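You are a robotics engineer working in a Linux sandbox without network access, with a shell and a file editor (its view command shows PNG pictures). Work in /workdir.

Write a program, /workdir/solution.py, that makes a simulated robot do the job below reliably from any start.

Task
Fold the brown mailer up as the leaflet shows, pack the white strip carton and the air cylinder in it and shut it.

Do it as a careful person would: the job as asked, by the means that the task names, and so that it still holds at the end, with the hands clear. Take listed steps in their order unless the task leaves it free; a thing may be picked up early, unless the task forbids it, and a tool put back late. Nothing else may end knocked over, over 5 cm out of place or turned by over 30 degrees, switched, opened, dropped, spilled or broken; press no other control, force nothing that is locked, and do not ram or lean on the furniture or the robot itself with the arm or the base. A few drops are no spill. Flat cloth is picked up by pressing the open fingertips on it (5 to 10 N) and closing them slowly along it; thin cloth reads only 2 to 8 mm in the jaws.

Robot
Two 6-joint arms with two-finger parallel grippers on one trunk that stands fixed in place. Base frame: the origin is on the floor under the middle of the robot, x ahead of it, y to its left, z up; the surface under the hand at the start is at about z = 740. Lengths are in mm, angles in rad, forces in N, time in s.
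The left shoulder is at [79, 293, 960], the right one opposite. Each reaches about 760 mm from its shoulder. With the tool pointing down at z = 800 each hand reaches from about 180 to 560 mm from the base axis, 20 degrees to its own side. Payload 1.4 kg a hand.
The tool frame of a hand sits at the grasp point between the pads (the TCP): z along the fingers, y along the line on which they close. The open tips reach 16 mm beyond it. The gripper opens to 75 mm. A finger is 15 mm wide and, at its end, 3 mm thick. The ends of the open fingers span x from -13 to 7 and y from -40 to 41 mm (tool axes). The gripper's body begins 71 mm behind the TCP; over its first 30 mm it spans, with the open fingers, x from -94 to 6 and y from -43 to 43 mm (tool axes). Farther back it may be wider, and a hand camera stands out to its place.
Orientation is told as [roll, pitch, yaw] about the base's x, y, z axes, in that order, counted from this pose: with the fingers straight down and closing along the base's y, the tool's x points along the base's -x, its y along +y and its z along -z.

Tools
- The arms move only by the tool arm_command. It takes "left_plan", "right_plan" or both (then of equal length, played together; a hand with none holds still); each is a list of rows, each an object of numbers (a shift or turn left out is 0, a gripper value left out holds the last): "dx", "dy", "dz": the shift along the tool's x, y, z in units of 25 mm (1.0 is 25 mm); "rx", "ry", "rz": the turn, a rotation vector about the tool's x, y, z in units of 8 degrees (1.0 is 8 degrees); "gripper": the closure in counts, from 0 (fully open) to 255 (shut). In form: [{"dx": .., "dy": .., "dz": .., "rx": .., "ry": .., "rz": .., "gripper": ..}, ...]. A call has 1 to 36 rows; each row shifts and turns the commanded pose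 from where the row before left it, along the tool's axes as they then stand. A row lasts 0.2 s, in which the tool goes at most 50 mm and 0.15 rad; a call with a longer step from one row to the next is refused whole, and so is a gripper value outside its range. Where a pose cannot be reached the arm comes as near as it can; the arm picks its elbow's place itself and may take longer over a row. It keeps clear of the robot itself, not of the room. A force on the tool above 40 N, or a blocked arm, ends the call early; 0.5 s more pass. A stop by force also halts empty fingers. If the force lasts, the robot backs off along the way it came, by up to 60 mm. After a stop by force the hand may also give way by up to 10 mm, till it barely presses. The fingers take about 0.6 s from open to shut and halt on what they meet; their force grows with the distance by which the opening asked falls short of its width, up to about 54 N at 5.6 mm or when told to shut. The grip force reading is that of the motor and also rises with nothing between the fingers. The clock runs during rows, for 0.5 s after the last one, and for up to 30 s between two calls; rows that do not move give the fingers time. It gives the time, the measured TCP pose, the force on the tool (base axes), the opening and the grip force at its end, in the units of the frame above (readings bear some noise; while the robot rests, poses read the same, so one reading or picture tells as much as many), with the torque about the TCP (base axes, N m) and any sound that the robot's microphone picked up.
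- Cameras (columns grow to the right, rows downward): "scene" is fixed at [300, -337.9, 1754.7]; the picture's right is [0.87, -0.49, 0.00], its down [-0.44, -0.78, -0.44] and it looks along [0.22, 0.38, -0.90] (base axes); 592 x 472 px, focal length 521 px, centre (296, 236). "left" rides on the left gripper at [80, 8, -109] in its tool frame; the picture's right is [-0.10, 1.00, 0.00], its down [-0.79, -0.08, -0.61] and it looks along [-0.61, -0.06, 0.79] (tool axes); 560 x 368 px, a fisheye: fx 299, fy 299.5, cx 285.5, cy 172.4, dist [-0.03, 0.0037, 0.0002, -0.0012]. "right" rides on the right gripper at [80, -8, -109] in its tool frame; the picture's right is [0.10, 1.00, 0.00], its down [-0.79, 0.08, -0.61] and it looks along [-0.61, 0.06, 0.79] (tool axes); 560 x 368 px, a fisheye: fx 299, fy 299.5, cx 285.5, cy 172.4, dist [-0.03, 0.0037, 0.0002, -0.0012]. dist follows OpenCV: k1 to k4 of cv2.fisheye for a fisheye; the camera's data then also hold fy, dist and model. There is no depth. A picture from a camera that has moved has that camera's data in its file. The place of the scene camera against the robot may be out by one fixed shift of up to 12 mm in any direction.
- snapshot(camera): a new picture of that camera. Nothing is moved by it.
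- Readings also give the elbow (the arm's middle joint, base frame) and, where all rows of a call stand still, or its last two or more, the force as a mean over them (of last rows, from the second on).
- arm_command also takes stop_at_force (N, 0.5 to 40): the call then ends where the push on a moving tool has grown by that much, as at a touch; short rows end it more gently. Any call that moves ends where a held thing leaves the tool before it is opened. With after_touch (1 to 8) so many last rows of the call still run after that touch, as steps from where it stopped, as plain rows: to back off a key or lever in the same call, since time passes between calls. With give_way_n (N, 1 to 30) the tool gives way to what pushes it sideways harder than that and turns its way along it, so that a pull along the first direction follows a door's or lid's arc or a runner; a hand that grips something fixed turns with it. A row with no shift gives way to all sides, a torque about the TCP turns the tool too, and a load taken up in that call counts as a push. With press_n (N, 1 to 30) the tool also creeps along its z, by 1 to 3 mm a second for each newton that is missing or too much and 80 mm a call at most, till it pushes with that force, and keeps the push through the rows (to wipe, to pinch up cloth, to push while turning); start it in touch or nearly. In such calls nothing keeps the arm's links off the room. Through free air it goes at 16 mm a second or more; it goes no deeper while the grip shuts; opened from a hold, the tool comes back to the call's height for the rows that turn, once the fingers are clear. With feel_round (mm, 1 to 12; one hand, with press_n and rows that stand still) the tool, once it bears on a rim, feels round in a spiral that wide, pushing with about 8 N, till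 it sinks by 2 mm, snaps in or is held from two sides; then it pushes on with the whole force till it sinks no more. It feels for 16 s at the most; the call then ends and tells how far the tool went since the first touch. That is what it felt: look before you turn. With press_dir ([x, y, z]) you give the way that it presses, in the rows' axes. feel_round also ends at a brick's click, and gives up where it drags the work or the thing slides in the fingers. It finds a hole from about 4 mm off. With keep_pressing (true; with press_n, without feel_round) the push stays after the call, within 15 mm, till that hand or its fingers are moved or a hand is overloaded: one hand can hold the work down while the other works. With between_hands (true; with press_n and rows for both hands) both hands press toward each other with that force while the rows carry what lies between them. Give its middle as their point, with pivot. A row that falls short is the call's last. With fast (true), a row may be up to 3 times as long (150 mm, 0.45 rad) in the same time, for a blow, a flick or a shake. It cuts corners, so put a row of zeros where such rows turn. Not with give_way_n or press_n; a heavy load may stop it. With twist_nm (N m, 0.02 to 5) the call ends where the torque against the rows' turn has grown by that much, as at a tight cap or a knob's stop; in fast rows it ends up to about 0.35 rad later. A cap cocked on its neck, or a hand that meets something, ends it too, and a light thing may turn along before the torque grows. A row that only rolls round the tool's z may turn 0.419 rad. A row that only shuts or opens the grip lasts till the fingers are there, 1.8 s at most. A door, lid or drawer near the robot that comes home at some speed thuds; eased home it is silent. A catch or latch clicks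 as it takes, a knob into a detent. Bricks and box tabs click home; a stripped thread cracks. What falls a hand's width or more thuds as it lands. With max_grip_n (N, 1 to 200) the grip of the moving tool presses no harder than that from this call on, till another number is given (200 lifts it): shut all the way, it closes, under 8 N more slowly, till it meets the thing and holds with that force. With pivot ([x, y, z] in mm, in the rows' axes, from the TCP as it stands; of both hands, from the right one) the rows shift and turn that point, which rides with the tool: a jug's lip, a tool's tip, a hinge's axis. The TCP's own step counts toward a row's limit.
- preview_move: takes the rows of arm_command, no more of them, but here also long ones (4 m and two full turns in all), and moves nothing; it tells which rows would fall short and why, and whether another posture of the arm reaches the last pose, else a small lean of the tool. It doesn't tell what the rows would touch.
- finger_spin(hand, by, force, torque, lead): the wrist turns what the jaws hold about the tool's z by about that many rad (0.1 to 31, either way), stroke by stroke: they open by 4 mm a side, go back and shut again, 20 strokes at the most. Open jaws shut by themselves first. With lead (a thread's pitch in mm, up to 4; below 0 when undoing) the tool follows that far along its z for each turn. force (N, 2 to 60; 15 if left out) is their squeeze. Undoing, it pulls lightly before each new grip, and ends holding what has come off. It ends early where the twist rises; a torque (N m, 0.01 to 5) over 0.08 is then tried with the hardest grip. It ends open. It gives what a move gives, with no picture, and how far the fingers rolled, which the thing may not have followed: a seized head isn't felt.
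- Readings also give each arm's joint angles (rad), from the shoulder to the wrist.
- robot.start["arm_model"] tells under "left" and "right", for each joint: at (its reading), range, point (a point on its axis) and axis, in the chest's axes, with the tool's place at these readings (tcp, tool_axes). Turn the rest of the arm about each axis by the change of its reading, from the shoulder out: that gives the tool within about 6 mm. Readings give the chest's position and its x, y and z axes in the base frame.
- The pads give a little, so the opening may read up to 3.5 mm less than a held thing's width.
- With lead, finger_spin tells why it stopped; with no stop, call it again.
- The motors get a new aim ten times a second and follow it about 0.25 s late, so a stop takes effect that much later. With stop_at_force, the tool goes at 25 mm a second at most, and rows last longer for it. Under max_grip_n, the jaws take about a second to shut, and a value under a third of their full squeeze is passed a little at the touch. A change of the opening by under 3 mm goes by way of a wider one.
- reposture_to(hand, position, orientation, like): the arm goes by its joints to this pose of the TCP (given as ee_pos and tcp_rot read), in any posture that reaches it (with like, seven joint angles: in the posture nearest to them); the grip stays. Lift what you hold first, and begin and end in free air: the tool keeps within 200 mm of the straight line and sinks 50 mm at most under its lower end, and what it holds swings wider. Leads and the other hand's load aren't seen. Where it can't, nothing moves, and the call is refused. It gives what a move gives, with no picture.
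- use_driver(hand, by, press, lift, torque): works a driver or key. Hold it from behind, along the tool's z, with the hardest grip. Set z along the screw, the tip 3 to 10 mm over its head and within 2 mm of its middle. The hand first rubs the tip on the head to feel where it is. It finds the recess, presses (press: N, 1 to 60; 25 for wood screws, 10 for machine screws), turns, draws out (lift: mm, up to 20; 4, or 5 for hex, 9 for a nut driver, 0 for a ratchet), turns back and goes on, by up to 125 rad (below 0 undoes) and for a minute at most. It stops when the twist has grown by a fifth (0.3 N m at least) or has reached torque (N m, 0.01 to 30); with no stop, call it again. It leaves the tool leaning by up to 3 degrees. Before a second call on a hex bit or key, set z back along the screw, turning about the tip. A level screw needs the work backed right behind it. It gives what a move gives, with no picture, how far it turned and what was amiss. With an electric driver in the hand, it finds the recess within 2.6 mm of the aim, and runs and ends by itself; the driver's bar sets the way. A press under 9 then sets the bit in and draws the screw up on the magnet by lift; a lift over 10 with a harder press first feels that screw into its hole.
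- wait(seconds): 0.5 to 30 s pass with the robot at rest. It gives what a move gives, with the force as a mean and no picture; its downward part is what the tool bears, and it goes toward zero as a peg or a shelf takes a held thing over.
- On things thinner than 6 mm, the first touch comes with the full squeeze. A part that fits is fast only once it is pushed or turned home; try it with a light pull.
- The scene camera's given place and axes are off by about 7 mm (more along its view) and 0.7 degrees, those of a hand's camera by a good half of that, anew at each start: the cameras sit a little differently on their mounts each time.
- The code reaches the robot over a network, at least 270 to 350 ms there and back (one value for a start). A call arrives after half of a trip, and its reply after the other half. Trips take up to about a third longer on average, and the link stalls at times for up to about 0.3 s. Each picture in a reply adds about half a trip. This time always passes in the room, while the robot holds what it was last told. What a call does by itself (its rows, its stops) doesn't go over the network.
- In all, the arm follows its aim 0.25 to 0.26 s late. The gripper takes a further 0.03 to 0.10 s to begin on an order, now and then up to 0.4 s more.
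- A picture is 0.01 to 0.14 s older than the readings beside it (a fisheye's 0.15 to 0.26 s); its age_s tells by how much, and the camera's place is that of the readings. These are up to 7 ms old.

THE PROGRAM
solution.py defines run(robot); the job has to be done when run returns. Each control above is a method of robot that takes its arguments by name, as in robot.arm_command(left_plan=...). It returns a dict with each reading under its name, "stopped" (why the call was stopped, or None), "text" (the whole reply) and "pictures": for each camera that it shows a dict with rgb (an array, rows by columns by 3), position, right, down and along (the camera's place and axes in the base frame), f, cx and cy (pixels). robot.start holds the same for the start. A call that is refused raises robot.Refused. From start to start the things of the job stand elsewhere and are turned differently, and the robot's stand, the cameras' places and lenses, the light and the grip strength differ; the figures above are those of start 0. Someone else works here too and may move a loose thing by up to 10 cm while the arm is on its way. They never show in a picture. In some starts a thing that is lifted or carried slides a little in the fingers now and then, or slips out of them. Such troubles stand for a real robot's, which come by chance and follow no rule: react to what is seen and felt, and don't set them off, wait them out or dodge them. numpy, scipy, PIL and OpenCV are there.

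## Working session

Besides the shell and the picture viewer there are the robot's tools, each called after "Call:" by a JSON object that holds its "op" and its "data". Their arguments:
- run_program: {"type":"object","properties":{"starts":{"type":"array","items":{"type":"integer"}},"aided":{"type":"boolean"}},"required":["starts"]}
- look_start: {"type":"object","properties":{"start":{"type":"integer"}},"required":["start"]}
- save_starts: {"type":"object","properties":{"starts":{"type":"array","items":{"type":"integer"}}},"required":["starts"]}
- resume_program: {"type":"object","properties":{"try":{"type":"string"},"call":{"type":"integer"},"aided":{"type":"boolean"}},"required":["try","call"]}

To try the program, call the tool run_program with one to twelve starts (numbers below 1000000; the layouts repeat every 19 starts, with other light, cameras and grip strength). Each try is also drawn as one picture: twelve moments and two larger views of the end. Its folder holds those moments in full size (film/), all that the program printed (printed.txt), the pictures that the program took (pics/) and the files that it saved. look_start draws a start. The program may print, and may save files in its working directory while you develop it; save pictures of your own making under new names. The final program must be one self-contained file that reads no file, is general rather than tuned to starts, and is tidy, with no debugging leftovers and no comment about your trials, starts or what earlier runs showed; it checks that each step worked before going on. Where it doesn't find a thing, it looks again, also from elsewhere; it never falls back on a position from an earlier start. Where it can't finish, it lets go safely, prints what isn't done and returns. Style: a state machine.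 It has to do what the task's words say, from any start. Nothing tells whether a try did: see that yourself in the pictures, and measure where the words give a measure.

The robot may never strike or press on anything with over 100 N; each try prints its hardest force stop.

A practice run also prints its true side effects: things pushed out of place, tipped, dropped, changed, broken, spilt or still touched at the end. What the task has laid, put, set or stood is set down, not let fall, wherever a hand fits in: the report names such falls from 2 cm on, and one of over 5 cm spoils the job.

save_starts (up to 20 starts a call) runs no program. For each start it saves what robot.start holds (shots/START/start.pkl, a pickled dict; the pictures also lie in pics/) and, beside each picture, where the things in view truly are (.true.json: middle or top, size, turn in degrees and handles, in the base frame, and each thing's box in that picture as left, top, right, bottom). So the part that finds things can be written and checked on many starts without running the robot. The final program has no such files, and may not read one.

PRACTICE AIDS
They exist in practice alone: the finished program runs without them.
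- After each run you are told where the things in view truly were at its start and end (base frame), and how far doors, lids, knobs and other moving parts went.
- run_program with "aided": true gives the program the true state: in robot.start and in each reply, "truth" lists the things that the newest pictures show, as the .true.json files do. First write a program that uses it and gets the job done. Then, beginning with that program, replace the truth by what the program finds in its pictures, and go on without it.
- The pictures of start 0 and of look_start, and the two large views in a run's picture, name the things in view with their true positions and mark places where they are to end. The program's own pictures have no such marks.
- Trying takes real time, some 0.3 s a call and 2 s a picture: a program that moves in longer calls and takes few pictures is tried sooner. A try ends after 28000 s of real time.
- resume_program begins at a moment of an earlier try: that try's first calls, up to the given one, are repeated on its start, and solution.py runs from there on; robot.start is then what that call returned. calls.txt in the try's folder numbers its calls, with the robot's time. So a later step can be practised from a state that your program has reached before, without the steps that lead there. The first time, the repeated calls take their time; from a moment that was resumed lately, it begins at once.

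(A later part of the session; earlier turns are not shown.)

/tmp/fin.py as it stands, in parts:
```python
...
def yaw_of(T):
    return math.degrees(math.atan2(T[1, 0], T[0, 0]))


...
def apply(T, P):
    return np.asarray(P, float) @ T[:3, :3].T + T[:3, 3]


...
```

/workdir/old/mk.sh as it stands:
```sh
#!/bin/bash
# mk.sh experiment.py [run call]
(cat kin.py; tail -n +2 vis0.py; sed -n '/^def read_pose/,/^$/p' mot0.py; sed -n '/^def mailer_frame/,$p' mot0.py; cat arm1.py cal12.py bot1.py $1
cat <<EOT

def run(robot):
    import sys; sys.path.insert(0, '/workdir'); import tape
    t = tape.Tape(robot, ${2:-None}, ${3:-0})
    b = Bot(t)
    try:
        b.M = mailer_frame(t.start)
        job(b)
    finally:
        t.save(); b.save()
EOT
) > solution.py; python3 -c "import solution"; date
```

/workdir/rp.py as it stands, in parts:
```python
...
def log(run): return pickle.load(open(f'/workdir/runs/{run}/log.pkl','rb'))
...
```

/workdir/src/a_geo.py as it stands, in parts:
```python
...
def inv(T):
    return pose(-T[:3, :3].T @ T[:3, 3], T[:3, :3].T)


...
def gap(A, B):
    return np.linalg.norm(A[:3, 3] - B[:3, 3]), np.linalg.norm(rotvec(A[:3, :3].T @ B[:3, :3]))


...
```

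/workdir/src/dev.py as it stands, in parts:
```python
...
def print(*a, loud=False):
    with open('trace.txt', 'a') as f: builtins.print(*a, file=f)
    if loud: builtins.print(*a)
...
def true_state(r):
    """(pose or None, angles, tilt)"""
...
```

```bash
cd /workdir; cat > bw.py <<'E'
from rp import *
import glob,sys
for d in sorted(glob.glob('runs/06[123]_*')):
    r=d[5:]; L=log(r); A={}; o=[]; mx=0; M=None
    for tag,rd,info in L:
        m,a,t=SOL.true_state(rd); A.update(a); M=m if m is not None else M
        if 'crease_ba' in tag: mx=max(mx,A.get('back',0))
        if 'pin_from_:6' in tag and mx: o=['pin B%.0f lid%.0f fl%.0f'%(A['back'],A.get('lid',0),A.get('flap',0))]; M0=M
        if 'back_wall:9' in tag: 
            print(r,'max %.0f'%mx,*o,'est %.0f'%info['angles']['back'],'| under B%.0f lid%.0f'%(A['back'],A.get('lid',0)),'moved %.0f'%gap(M,M0)[0],'yaw %.0f'%yaw_of(M0), 'F',np.round(rd['left_force'])); break
E
python3 bw.py; python3 - <<'E'
from rp import *
L=log('063_start105')
for k,(tag,r,info) in enumerate(L):
    for t in r.get('truth',[]):
        if t['name'] in('air cylinder','white strip carton') and 360<k<530:
            M=SOL.true_state(r)[0]
            if M is not None: print(k,tag,t['name'][:5],apply(inv(M),t['centre']).round(),round(t['yaw']-yaw_of(M)))
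E
```

```text
061_start100 max 69 pin B26 lid7 fl-0 est 25 | under B32 lid9 moved 0 yaw 88 F [1. 1. 0.]
061_start101 max 69 pin B26 lid6 fl-0 est 25 | under B31 lid8 moved 1 yaw 88 F [ 1.  0. -1.]
061_start103 max 68 pin B26 lid7 fl-0 est 25 | under B31 lid8 moved 1 yaw 87 F [ 2.  1. -3.]
061_start106 max 68 pin B26 lid7 fl-0 est 25 | under B30 lid8 moved 0 yaw 87 F [ 1.  1. -1.]
061_start108 max 68 pin B26 lid7 fl-0 est 25 | under B32 lid9 moved 0 yaw 91 F [0. 2. 2.]
061_start110 max 68 pin B26 lid8 fl-0 est 25 | under B30 lid10 moved 1 yaw 89 F [ 1.  1. -1.]
061_start111 max 68 pin B26 lid7 fl-0 est 25 | under B31 lid8 moved 1 yaw 88 F [ 2.  2. -0.]
061_start112 max 68 pin B26 lid7 fl-0 est 25 | under B32 lid8 moved 0 yaw 91 F [ 1.  1. -4.]
061_start113 max 70 pin B27 lid5 fl0 est 25 | under B32 lid7 moved 0 yaw 88 F [ 0.  0. -3.]
061_start98 max 68 pin B26 lid7 fl-0 est 25 | under B30 lid9 moved 0 yaw 90 F [ 2.  2. -1.]
061_start99 max 67 pin B25 lid8 fl-0 est 25 | under B30 lid9 moved 1 yaw 89 F [ 3.  2. -3.]
062_start105 max 71 pin B28 lid6 fl-0 est 25 | under B33 lid7 moved 0 yaw 89 F [ 2.  2. -1.]
062_start114 max 68 pin B25 lid7 fl-0 est 25 | under B31 lid9 moved 0 yaw 89 F [ 2.  1. -2.]
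062_start115 max 69 pin B26 lid8 fl-0 est 25 | under B30 lid10 moved 0 yaw 86 F [ 3.  2. -0.]
062_start116 max 70 pin B27 lid5 fl-0 est 25 | under B32 lid6 moved 1 yaw 88 F [-1.  0.  1.]
062_start117 max 68 pin B26 lid7 fl-0 est 25 | under B31 lid8 moved 0 yaw 87 F [ 2.  1. -3.]
062_start119 max 67 pin B25 lid7 fl-0 est 25 | under B31 lid9 moved 0 yaw 86 F [-3. -2.  3.]
062_start121 max 67 pin B26 lid8 fl-0 est 25 | under B31 lid9 moved 0 yaw 88 F [ 2.  1. -3.]
062_start123 max 68 pin B26 lid7 fl-0 est 25 | under B31 lid8 moved 1 yaw 89 F [ 1.  0. -0.]
062_start124 max 67 pin B26 lid7 fl-0 est 25 | under B31 lid8 moved 0 yaw 87 F [ 0.  1. -2.]
062_start125 max 67 pin B25 lid7 fl-0 est 25 | under B31 lid9 moved 0 yaw 91 F [1. 1. 2.]
062_start126 max 69 pin B27 lid8 fl-0 est 25 | under B31 lid8 moved 0 yaw 88 F [0. 2. 0.]
063_start105 max 70 pin B27 lid7 fl-0 est 25 | under B33 lid8 moved 0 yaw 91 F [-0. -0.  2.]
063_start128 max 68 pin B25 lid6 fl-0 est 25 | under B30 lid8 moved 0 yaw 91 F [ 1.  2. -1.]
063_start129 max 68 pin B26 lid8 fl-0 est 25 | under B31 lid9 moved 0 yaw 92 F [ 2.  1. -2.]
063_start130 max 67 pin B26 lid7 fl-0 est 25 | under B31 lid8 moved 0 yaw 88 F [ 2.  2. -1.]
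063_start131 max 69 pin B27 lid7 fl-0 est 25 | under B31 lid8 moved 1 yaw 89 F [-0. -0. -3.]
063_start132 max 67 pin B18 lid6 fl-0 est 25 | under B0 lid31 moved 69 yaw 99 F [ 0. 12.  6.]
063_start133 max 68 pin B26 lid7 fl-0 est 25 | under B29 lid9 moved 0 yaw 87 F [ 3.  1. -3.]
063_start134 max 69 pin B26 lid7 fl-0 est 25 | under B31 lid8 moved 0 yaw 89 F [ 2.  1. -1.]
063_start137 max 67 pin B26 lid8 fl-0 est 25 | under B30 lid8 moved 1 yaw 89 F [2. 1. 0.]
063_start139 max 67 pin B25 lid8 fl-0 est 25 | under B30 lid10 moved 0 yaw 87 F [1. 1. 0.]
063_start141 max 67 pin B25 lid7 fl-0 est 25 | under B31 lid9 moved 1 yaw 85 F [ 2.  1. -1.]
063_start146 max 68 pin B26 lid7 fl-0 est 25 | under B31 lid8 moved 1 yaw 89 F [2. 1. 0.]
361 go 361 pick:18 white [ 201. -341.   10.] 1
361 go 361 pick:18 air c [234. 261.   9.] 180
362 go 362 pick:19 white [ 202. -342.   10.] 2
362 go 362 pick:19 air c [234. 261.   9.] 180
363 go 363 transfer:9 white [ 194. -342.   92.] 2
363 go 363 transfer:9 air c [234. 262.   9.] 180
364 go 364 transfer:10 white [  -6. -196.  102.] 90
364 go 364 transfer:10 air c [238. 248.   9.] 180
365 go 365 transfer:11 white [  9. -19.  20.] 91
365 go 365 transfer:11 air c [237. 249.   9.] 181
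366 go 366 set_down:3 white [  9. -18.  17.] 92
366 go 366 set_down:3 air c [237. 248.   9.] 181
367 go 367 set_down:4 white [ 10. -18.  13.] 91
367 go 367 set_down:4 air c [237. 248.   9.] 181
368 go 368 set_down:5 white [ 10. -18.  13.] 91
368 go 368 set_down:5 air c [237. 248.   9.] 181
369 go 369 pack:13 white [ 10. -18.  13.] 91
369 go 369 pack:13 air c [237. 248.   9.] 181
370 go 370 pack:14 white [ 10. -18.  13.] 91
370 go 370 pack:14 air c [237. 248.   9.] 181
371 go 371 pack:15 white [ 36. -18.  13.] 90
371 go 371 pack:15 air c [251. 237.   9.] 178
372 go 372 pack:16 white [ 35. -18.  13.] 90
372 go 372 pack:16 air c [251. 237.   9.] 178
373 go 373 pack:18 white [ 35. -18.  13.] 90
373 go 373 pack:18 air c [251. 237.   9.] 178
374 snap 374 look_at:2 white [ 35. -18.  13.] 90
374 snap 374 look_at:2 air c [251. 237.   9.] 178
375 go 375 pack:20 white [ 35. -18.  13.] 90
375 go 375 pack:20 air c [252. 235.   9.] 178
376 go 376 rise:7 white [ 35. -18.  13.] 90
376 go 376 rise:7 air c [252. 235.   9.] 178
377 snap 377 see:3 white [ 35. -18.  13.] 90
377 snap 377 see:3 air c [252. 235.   9.] 178
378 go 378 stand_asi:9 white [ 35. -18.  13.] 90
378 go 378 stand_asi:9 air c [252. 235.   9.] 178
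379 go 379 stand_asi:10 white [ 35. -18.  13.] 90
379 go 379 stand_asi:10 air c [251. 237.   9.] 178
380 go 380 stand_asi:9 white [ 35. -18.  13.] 90
380 go 380 stand_asi:9 air c [251. 237.   9.] 178
381 go 381 stand_asi:10 white [ 35. -18.  13.] 90
381 go 381 stand_asi:10 air c [252. 235.   9.] 178
382 go 382 overviews:9 white [ 36. -18.  13.] 90
382 go 382 overviews:9 air c [251. 237.   9.] 178
383 snap 383 overviews:10 white [ 36. -18.  13.] 90
383 snap 383 overviews:10 air c [251. 237.   9.] 178
384 go 384 overviews:12 white [ 35. -18.  13.] 90
384 go 384 overviews:12 air c [252. 235.   9.] 178
385 go 385 overviews:9 white [ 35. -18.  13.] 90
385 go 385 overviews:9 air c [252. 235.   9.] 178
386 snap 386 overviews:10 white [ 35. -18.  13.] 90
386 snap 386 overviews:10 air c [252. 235.   9.] 178
387 go 387 overviews:12 white [ 35. -18.  13.] 90
387 go 387 overviews:12 air c [252. 235.   9.] 178
388 go 388 overviews:9 white [ 35. -18.  13.] 90
388 go 388 overviews:9 air c [252. 235.   9.] 178
389 snap 389 overviews:10 white [ 35. -18.  13.] 90
389 snap 389 overviews:10 air c [252. 235.   9.] 178
390 go 390 overviews:12 white [ 35. -18.  13.] 90
390 go 390 overviews:12 air c [252. 235.   9.] 178
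391 go 391 overviews:9 white [ 35. -18.  13.] 90
391 go 391 overviews:9 air c [251. 237.   9.] 178
392 snap 392 overviews:10 white [ 35. -18.  13.] 90
392 snap 392 overviews:10 air c [251. 237.   9.] 178
393 go 393 overviews:12 white [ 35. -18.  13.] 90
393 go 393 overviews:12 air c [252. 235.   9.] 178
394 go 394 scan:5 white [ 35. -18.  13.] 90
394 go 394 scan:5 air c [252. 235.   9.] 178
395 snap 395 look_at:2 white [ 35. -18.  13.] 90
395 snap 395 look_at:2 air c [252. 235.   9.] 178
396 go 396 scan:5 white [ 35. -18.  13.] 90
396 go 396 scan:5 air c [252. 235.   9.] 178
397 snap 397 look_at:2 white [ 35. -18.  13.] 90
397 snap 397 look_at:2 air c [252. 235.   9.] 178
398 go 398 scan:5 white [ 35. -18.  13.] 90
398 go 398 scan:5 air c [252. 235.   9.] 178
399 snap 399 look_at:2 white [ 35. -18.  13.] 90
399 snap 399 look_at:2 air c [252. 235.   9.] 178
400 go 400 scan:5 white [ 35. -18.  13.] 90
400 go 400 scan:5 air c [251. 237.   9.] 178
401 snap 401 look_at:2 white [ 35. -18.  13.] 90
401 snap 401 look_at:2 air c [251. 237.   9.] 178
402 go 402 scan:5 white [ 35. -18.  13.] 90
402 go 402 scan:5 air c [251. 237.   9.] 178
403 snap 403 look_at:2 white [ 35. -18.  13.] 90
403 snap 403 look_at:2 air c [251. 237.   9.] 178
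404 go 404 rise:7 white [ 35. -18.  13.] 90
404 go 404 rise:7 air c [252. 235.   9.] 178
405 go 405 anchor:6 white [ 35. -18.  13.] 90
405 go 405 anchor:6 air c [252. 235.   9.] 178
406 go 406 anchor:6 white [ 35. -18.  13.] 90
406 go 406 anchor:6 air c [252. 235.   9.] 178
407 go 407 pick:8 white [ 36. -18.  13.] 90
407 go 407 pick:8 air c [251. 237.   9.] 178
408 snap 408 look_at:2 white [ 36. -18.  13.] 90
408 snap 408 look_at:2 air c [251. 237.   9.] 178
409 go 409 pick:18 white [ 36. -18.  13.] 90
409 go 409 pick:18 air c [251. 237.   9.] 178
410 go 410 pick:19 white [ 36. -18.  13.] 90
410 go 410 pick:19 air c [250. 238.  10.] -182
411 go 411 transfer:9 white [ 35. -18.  13.] 90
411 go 411 transfer:9 air c [244. 238.  55.] -182
412 go 412 transfer:10 white [ 36. -18.  13.] 90
412 go 412 transfer:10 air c [ -9. 253.  69.] 90
413 go 413 transfer:11 white [ 36. -18.  13.] 90
413 go 413 transfer:11 air c [-19.   8.  26.] 90
414 go 414 set_down:3 white [ 36. -18.  13.] 90
414 go 414 set_down:3 air c [-22.  10.  14.] 90
415 go 415 set_down:4 white [ 35. -19.  13.] 90
415 go 415 set_down:4 air c [-18.  10.  12.] 92
416 go 416 set_down:5 white [ 35. -19.  13.] 90
416 go 416 set_down:5 air c [-18.  10.  12.] 92
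417 go 417 pack:18 white [ 35. -19.  13.] 89
417 go 417 pack:18 air c [-18.  10.  12.] 91
418 snap 418 look_at:2 white [ 35. -19.  13.] 89
418 snap 418 look_at:2 air c [-18.  10.  12.] 91
419 go 419 pack:20 white [ 34. -18.  13.] 90
419 go 419 pack:20 air c [-19.  11.  12.] 92
420 go 420 rise:7 white [ 34. -18.  13.] 90
420 go 420 rise:7 air c [-19.  11.  12.] 92
421 snap 421 see:3 white [ 34. -18.  13.] 90
421 snap 421 see:3 air c [-19.  11.  12.] 92
422 go 422 stand_asi:9 white [ 35. -19.  13.] 90
422 go 422 stand_asi:9 air c [-18.  10.  12.] 92
423 go 423 stand_asi:10 white [ 35. -19.  13.] 90
423 go 423 stand_asi:10 air c [-18.  10.  12.] 92
424 go 424 stand_asi:9 white [ 35. -19.  13.] 90
424 go 424 stand_asi:9 air c [-18.  10.  12.] 92
425 go 425 stand_asi:10 white [ 34. -18.  13.] 90
425 go 425 stand_asi:10 air c [-19.  11.  12.] 92
426 go 426 overviews:9 white [ 35. -19.  13.] 89
426 go 426 overviews:9 air c [-18.  10.  12.] 91
427 snap 427 overviews:10 white [ 35. -19.  13.] 89
427 snap 427 overviews:10 air c [-18.  10.  12.] 91
428 go 428 overviews:12 white [ 34. -18.  13.] 90
428 go 428 overviews:12 air c [-19.  11.  12.] 92
429 go 429 other_vie:5 white [ 35. -19.  13.] 89
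429 go 429 other_vie:5 air c [-18.  10.  12.] 91
430 snap 430 other_vie:6 white [ 35. -19.  13.] 89
430 snap 430 other_vie:6 air c [-18.  10.  12.] 91
431 go 431 other_vie:7 white [ 34. -18.  13.] 90
431 go 431 other_vie:7 air c [-19.  11.  12.] 92
432 go 432 rise:7 white [ 34. -18.  13.] 90
432 go 432 rise:7 air c [-19.  11.  12.] 92
433 go 433 anchor:6 white [ 34. -18.  13.] 90
433 go 433 anchor:6 air c [-19.  11.  12.] 92
434 go 434 anchor:6 white [ 34. -18.  13.] 90
434 go 434 anchor:6 air c [-19.  11.  12.] 92
435 go 435 hold:3 white [ 35. -19.  13.] 90
435 go 435 hold:3 air c [-18.  10.  12.] 92
436 go 436 hold:4 white [ 35. -19.  13.] 90
436 go 436 hold:4 air c [-18.  10.  12.] 92
437 go 437 wing:12 white [ 35. -19.  13.] 90
437 go 437 wing:12 air c [-18.  10.  12.] 92
438 go 438 wing:14 white [ 35. -19.  13.] 90
438 go 438 wing:14 air c [-18.  10.  12.] 92
439 go 439 wing:16 white [ 35. -19.  13.] 90
439 go 439 wing:16 air c [-18.  10.  12.] 92
440 go 440 wing:16 white [ 35. -19.  13.] 90
440 go 440 wing:16 air c [-18.  10.  12.] 92
441 go 441 wing:16 white [ 35. -19.  13.] 90
441 go 441 wing:16 air c [-18.  10.  12.] 92
442 go 442 wing:16 white [ 34. -19.  13.] 90
442 go 442 wing:16 air c [-18.  10.  12.] 92
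443 go 443 wing:17 white [ 34. -19.  13.] 90
443 go 443 wing:17 air c [-18.  10.  12.] 92
444 go 444 wing:18 white [ 34. -19.  13.] 90
444 go 444 wing:18 air c [-18.  11.  12.] 92
445 go 445 wing:20 white [ 34. -19.  13.] 90
445 go 445 wing:20 air c [-18.  11.  12.] 92
446 go 446 rise:7 white [ 34. -18.  13.] 90
446 go 446 rise:7 air c [-19.  11.  12.] 92
447 snap 447 see:3 white [ 34. -18.  13.] 90
447 snap 447 see:3 air c [-19.  11.  12.] 92
448 go 448 stand_asi:9 white [ 34. -19.  13.] 90
448 go 448 stand_asi:9 air c [-19.  10.  12.] 92
449 go 449 stand_asi:10 white [ 34. -19.  13.] 90
449 go 449 stand_asi:10 air c [-19.  10.  12.] 92
450 go 450 stand_asi:9 white [ 34. -19.  13.] 90
450 go 450 stand_asi:9 air c [-19.  10.  12.] 92
451 go 451 stand_asi:10 white [ 34. -18.  13.] 90
451 go 451 stand_asi:10 air c [-19.  11.  12.] 92
452 go 452 overviews:9 white [ 34. -19.  13.] 89
452 go 452 overviews:9 air c [-18.  10.  12.] 91
453 snap 453 overviews:10 white [ 34. -19.  13.] 89
453 snap 453 overviews:10 air c [-18.  10.  12.] 91
454 go 454 overviews:12 white [ 34. -18.  13.] 90
454 go 454 overviews:12 air c [-19.  11.  12.] 92
455 go 455 other_vie:5 white [ 34. -19.  13.] 89
455 go 455 other_vie:5 air c [-18.  10.  12.] 91
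456 snap 456 other_vie:6 white [ 34. -19.  13.] 89
456 snap 456 other_vie:6 air c [-18.  10.  12.] 91
457 go 457 other_vie:7 white [ 34. -18.  13.] 90
457 go 457 other_vie:7 air c [-19.  11.  12.] 92
458 go 458 rise:7 white [ 34. -19.  13.] 90
458 go 458 rise:7 air c [-18.  10.  12.] 92
459 go 459 anchor:6 white [ 34. -19.  13.] 90
459 go 459 anchor:6 air c [-18.  10.  12.] 92
460 go 460 anchor:6 white [ 34. -19.  13.] 90
460 go 460 anchor:6 air c [-18.  10.  12.] 92
461 go 461 hold:3 white [ 34. -19.  13.] 90
461 go 461 hold:3 air c [-18.  10.  12.] 92
462 go 462 hold:4 white [ 34. -19.  13.] 90
462 go 462 hold:4 air c [-18.  10.  12.] 92
463 go 463 wing:12 white [ 34. -19.  13.] 90
463 go 463 wing:12 air c [-17.  10.  12.] 92
464 go 464 wing:14 white [ 34. -19.  13.] 90
464 go 464 wing:14 air c [-17.  10.  12.] 92
465 go 465 wing:16 white [ 34. -19.  13.] 90
465 go 465 wing:16 air c [-17.  11.  12.] 92
466 go 466 wing:16 white [ 34. -19.  13.] 90
466 go 466 wing:16 air c [-17.  11.  12.] 92
467 go 467 wing:16 white [ 34. -19.  13.] 90
467 go 467 wing:16 air c [-17.  11.  12.] 92
468 go 468 wing:16 white [ 34. -19.  13.] 90
468 go 468 wing:16 air c [-17.  11.  12.] 92
469 go 469 wing:17 white [ 34. -19.  13.] 90
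469 go 469 wing:17 air c [-17.  11.  12.] 92
470 go 470 wing:18 white [ 34. -19.  13.] 90
470 go 470 wing:18 air c [-17.  11.  12.] 92
471 go 471 wing:20 white [ 34. -19.  13.] 90
471 go 471 wing:20 air c [-17.  11.  12.] 92
472 go 472 rise:7 white [ 34. -18.  13.] 90
472 go 472 rise:7 air c [-18.  12.  12.] 92
473 snap 473 see:3 white [ 34. -18.  13.] 90
473 snap 473 see:3 air c [-18.  12.  12.] 92
474 go 474 stand_asi:9 white [ 34. -19.  13.] 90
474 go 474 stand_asi:9 air c [-18.  11.  12.] 92
475 go 475 stand_asi:10 white [ 34. -19.  13.] 90
475 go 475 stand_asi:10 air c [-18.  11.  12.] 92
476 go 476 stand_asi:9 white [ 34. -19.  13.] 90
476 go 476 stand_asi:9 air c [-18.  11.  12.] 92
477 go 477 stand_asi:10 white [ 34. -18.  13.] 90
477 go 477 stand_asi:10 air c [-18.  12.  12.] 92
478 go 478 overviews:9 white [ 34. -19.  13.] 89
478 go 478 overviews:9 air c [-17.  11.  12.] 91
479 snap 479 overviews:10 white [ 34. -19.  13.] 89
479 snap 479 overviews:10 air c [-17.  11.  12.] 91
480 go 480 overviews:12 white [ 34. -18.  13.] 90
480 go 480 overviews:12 air c [-18.  12.  12.] 92
481 go 481 other_vie:5 white [ 34. -19.  13.] 89
481 go 481 other_vie:5 air c [-17.  11.  12.] 91
482 snap 482 other_vie:6 white [ 34. -19.  13.] 89
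482 snap 482 other_vie:6 air c [-17.  11.  12.] 91
483 go 483 other_vie:7 white [ 34. -18.  13.] 90
483 go 483 other_vie:7 air c [-18.  12.  12.] 92
484 go 484 rise:7 white [ 34. -18.  13.] 90
484 go 484 rise:7 air c [-18.  12.  12.] 92
485 go 485 anchor:6 white [ 34. -18.  13.] 90
485 go 485 anchor:6 air c [-18.  12.  12.] 92
486 go 486 anchor:6 white [ 34. -18.  13.] 90
486 go 486 anchor:6 air c [-18.  12.  12.] 92
487 go 487 bend_flap:3 white [ 34. -18.  13.] 90
487 go 487 bend_flap:3 air c [-18.  12.  12.] 92
488 go 488 bend_flap:4 white [ 34. -19.  13.] 90
488 go 488 bend_flap:4 air c [-18.  11.  12.] 92
489 go 489 bend_flap:10 white [ 34. -19.  14.] 89
489 go 489 bend_flap:10 air c [-18.  11.  14.] 91
490 go 490 take_wedg:8 white [ 35. -19.  14.] 90
490 go 490 take_wedg:8 air c [-18.  11.  14.] 91
491 go 491 take_wedg:9 white [ 34. -19.  14.] 90
491 go 491 take_wedg:9 air c [-18.  11.  14.] 91
492 go 492 take_wedg:10 white [ 33. -18.  13.] 89
492 go 492 take_wedg:10 air c [-19.  12.  12.] 91
493 go 493 take_wedg:11 white [ 34. -18.  13.] 90
493 go 493 take_wedg:11 air c [-19.  12.  12.] 92
494 go 494 take_wedg:15 white [ 34. -17.  13.] 90
494 go 494 take_wedg:15 air c [-19.  12.  12.] 92
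495 go 495 take_wedg:16 white [ 34. -18.  13.] 90
495 go 495 take_wedg:16 air c [-19.  12.  12.] 92
496 snap 496 flap_in_j:2 white [ 34. -18.  13.] 90
496 snap 496 flap_in_j:2 air c [-19.  12.  12.] 92
497 go 497 take_wedg:15 white [ 35. -18.  13.] 90
497 go 497 take_wedg:15 air c [-18.  12.  12.] 92
498 go 498 take_wedg:15 white [ 34. -18.  13.] 90
498 go 498 take_wedg:15 air c [-18.  12.  12.] 91
499 go 499 take_wedg:15 white [ 34. -18.  13.] 89
499 go 499 take_wedg:15 air c [-18.  12.  12.] 91
500 go 500 take_wedg:16 white [ 34. -18.  13.] 89
500 go 500 take_wedg:16 air c [-18.  12.  12.] 91
501 snap 501 flap_in_j:2 white [ 34. -18.  13.] 89
501 snap 501 flap_in_j:2 air c [-18.  12.  12.] 91
502 go 502 take_wedg:15 white [ 34. -18.  13.] 90
502 go 502 take_wedg:15 air c [-18.  12.  12.] 91
503 go 503 take_wedg:15 white [ 35. -18.  13.] 90
503 go 503 take_wedg:15 air c [-18.  12.  12.] 92
504 go 504 take_wedg:16 white [ 35. -17.  13.] 90
504 go 504 take_wedg:16 air c [-18.  12.  12.] 92
505 snap 505 flap_in_j:2 white [ 35. -17.  13.] 90
505 snap 505 flap_in_j:2 air c [-18.  12.  12.] 92
506 go 506 lower_wed:6 white [ 34. -18.  13.] 90
506 go 506 lower_wed:6 air c [-18.  12.  12.] 91
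507 go 507 lower_wed:6 white [ 34. -18.  13.] 90
507 go 507 lower_wed:6 air c [-18.  12.  12.] 91
508 go 508 lower_wed:6 white [ 34. -18.  13.] 90
508 go 508 lower_wed:6 air c [-18.  12.  12.] 91
509 go 509 lower_wed:6 white [ 34. -17.  13.] 90
509 go 509 lower_wed:6 air c [-18.  13.  12.] 91
510 go 510 lower_wed:6 white [ 34. -17.  13.] 90
510 go 510 lower_wed:6 air c [-18.  12.  12.] 91
511 go 511 lower_wed:6 white [ 33. -18.  13.] 90
511 go 511 lower_wed:6 air c [-19.  12.  12.] 91
512 go 512 lower_wed:6 white [ 33. -18.  13.] 90
512 go 512 lower_wed:6 air c [-19.  12.  12.] 91
513 go 513 lower_wed:6 white [ 33. -18.  13.] 90
513 go 513 lower_wed:6 air c [-19.  12.  12.] 91
514 go 514 lower_wed:6 white [ 33. -18.  13.] 90
514 go 514 lower_wed:6 air c [-20.  12.  12.] 92
515 go 515 tuck:15 white [ 33. -18.  13.] 90
515 go 515 tuck:15 air c [-19.  12.  12.] 91
516 go 516 tuck:18 white [ 33. -18.  13.] 90
516 go 516 tuck:18 air c [-19.  12.  12.] 91
517 go 517 press_lid:2 white [ 34. -18.  13.] 90
517 go 517 press_lid:2 air c [-19.  12.  12.] 91
518 go 518 press_lid:3 white [ 35. -18.  13.] 91
518 go 518 press_lid:3 air c [-19.  13.  12.] 91
519 go 519 press_lid:4 white [ 34. -18.  13.] 90
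519 go 519 press_lid:4 air c [-19.  13.  12.] 91
520 go 520 press_lid:5 white [ 34. -18.  13.] 90
520 go 520 press_lid:5 air c [-19.  13.  12.] 91
521 go 521 rise:7 white [ 34. -18.  13.] 90
521 go 521 rise:7 air c [-19.  13.  12.] 91
522 snap 522 see:3 white [ 34. -18.  13.] 90
522 snap 522 see:3 air c [-19.  13.  12.] 91
523 go 523 stand_asi:9 white [ 34. -18.  13.] 90
523 go 523 stand_asi:9 air c [-19.  13.  12.] 91
524 go 524 stand_asi:10 white [ 34. -18.  13.] 90
524 go 524 stand_asi:10 air c [-19.  13.  12.] 91
525 go 525 stand_asi:9 white [ 34. -18.  13.] 90
525 go 525 stand_asi:9 air c [-19.  13.  12.] 91
526 go 526 stand_asi:10 white [ 34. -18.  13.] 90
526 go 526 stand_asi:10 air c [-19.  13.  12.] 91
527 go 527 overviews:9 white [ 34. -18.  13.] 90
527 go 527 overviews:9 air c [-19.  13.  12.] 91
528 snap 528 overviews:10 white [ 34. -18.  13.] 90
528 snap 528 overviews:10 air c [-19.  13.  12.] 91
529 go 529 overviews:12 white [ 34. -18.  13.] 90
529 go 529 overviews:12 air c [-19.  13.  12.] 91
```

```bash
cd /workdir && ls src && wc -l src/* && cat src/over.py && cat mk.sh final.sh
```

```text
a_geo.py
b_arm.py
c_box.py
d_see.py
dev.py
e_job.py
head.txt
over.py
tail.txt
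   147 src/a_geo.py
   301 src/b_arm.py
    47 src/c_box.py
   338 src/d_see.py
    96 src/dev.py
  1000 src/e_job.py
     9 src/head.txt
    24 src/over.py
     4 src/tail.txt
  1966 total
TMAX = 2800
_shown = View.shown; _init = Job.__init__; FORCED = [False]
def _j(self, robot):
    _init(self, robot); FORCED[0] = round(robot.start['pictures']['scene']['position'][0]) % 2 == 1; print('FORCED', FORCED[0], loud=True)
Job.__init__ = _j
View.shown = lambda s, box, angles: 0 if FORCED[0] and s.picture.get('model') != 'fisheye' else _shown(s, box, angles)
_views = Job.other_views
def _ov(self):
    if not FORCED[0]:
        yield from _views(self); return
    self.stand_aside(); V = {}
    self.arms.go({h: [self.arms.halfway(h, self.arms.way[h], CLOSE_UP.sided(h)), CLOSE_UP.sided(h)] for h in ('left',)}, rest=1)
    V['left'] = self.eyes.look('left')
    self.arms.go({'left': [self.arms.halfway('left', CLOSE_UP, ASIDE['left']), ASIDE['left']], 'right': [self.arms.halfway('right', ASIDE['right'], CLOSE_UP.sided('right')), CLOSE_UP.sided('right')]}, rest=1)
    V['right'] = self.eyes.look('right')
    self.arms.travel('right', ASIDE['right'])
    print('  log right'); self.judge(V['right'], 10, 3, 1); print('  use left')
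    yield V['left']
    print('  use right')
    yield V['right']
    FORCED[0] = False; print('  use scene', loud=True)
    try: yield from self.overviews()
    finally: FORCED[0] = True
Job.other_views = _ov
#!/bin/bash
# mk.sh FIRST LAST [run call]   (- for none)
q() { [ "$1" = "-" ] && echo None || echo "'$1'"; }
(cat src/[a-y]_*.py | sed 's/#% //'; cat src/dev.py; [ -f src/over.py ] && cat src/over.py
echo "FIRST=$(q "$1"); LAST=$(q "$2"); RESUME=${3:+('$3',$4)}${3:+ or }None") > solution.py; python3 -c "import solution"; date
#!/bin/bash
# builds the final solution.py from src/
(cat src/head.txt; cat src/[a-y]_*.py | grep -v '^ *#[@%]'; cat src/tail.txt) > ${1:-solution.py}; python3 -c "import ast,sys; ast.parse(open('${1:-solution.py}').read())"; wc ${1:-solution.py}; date
```

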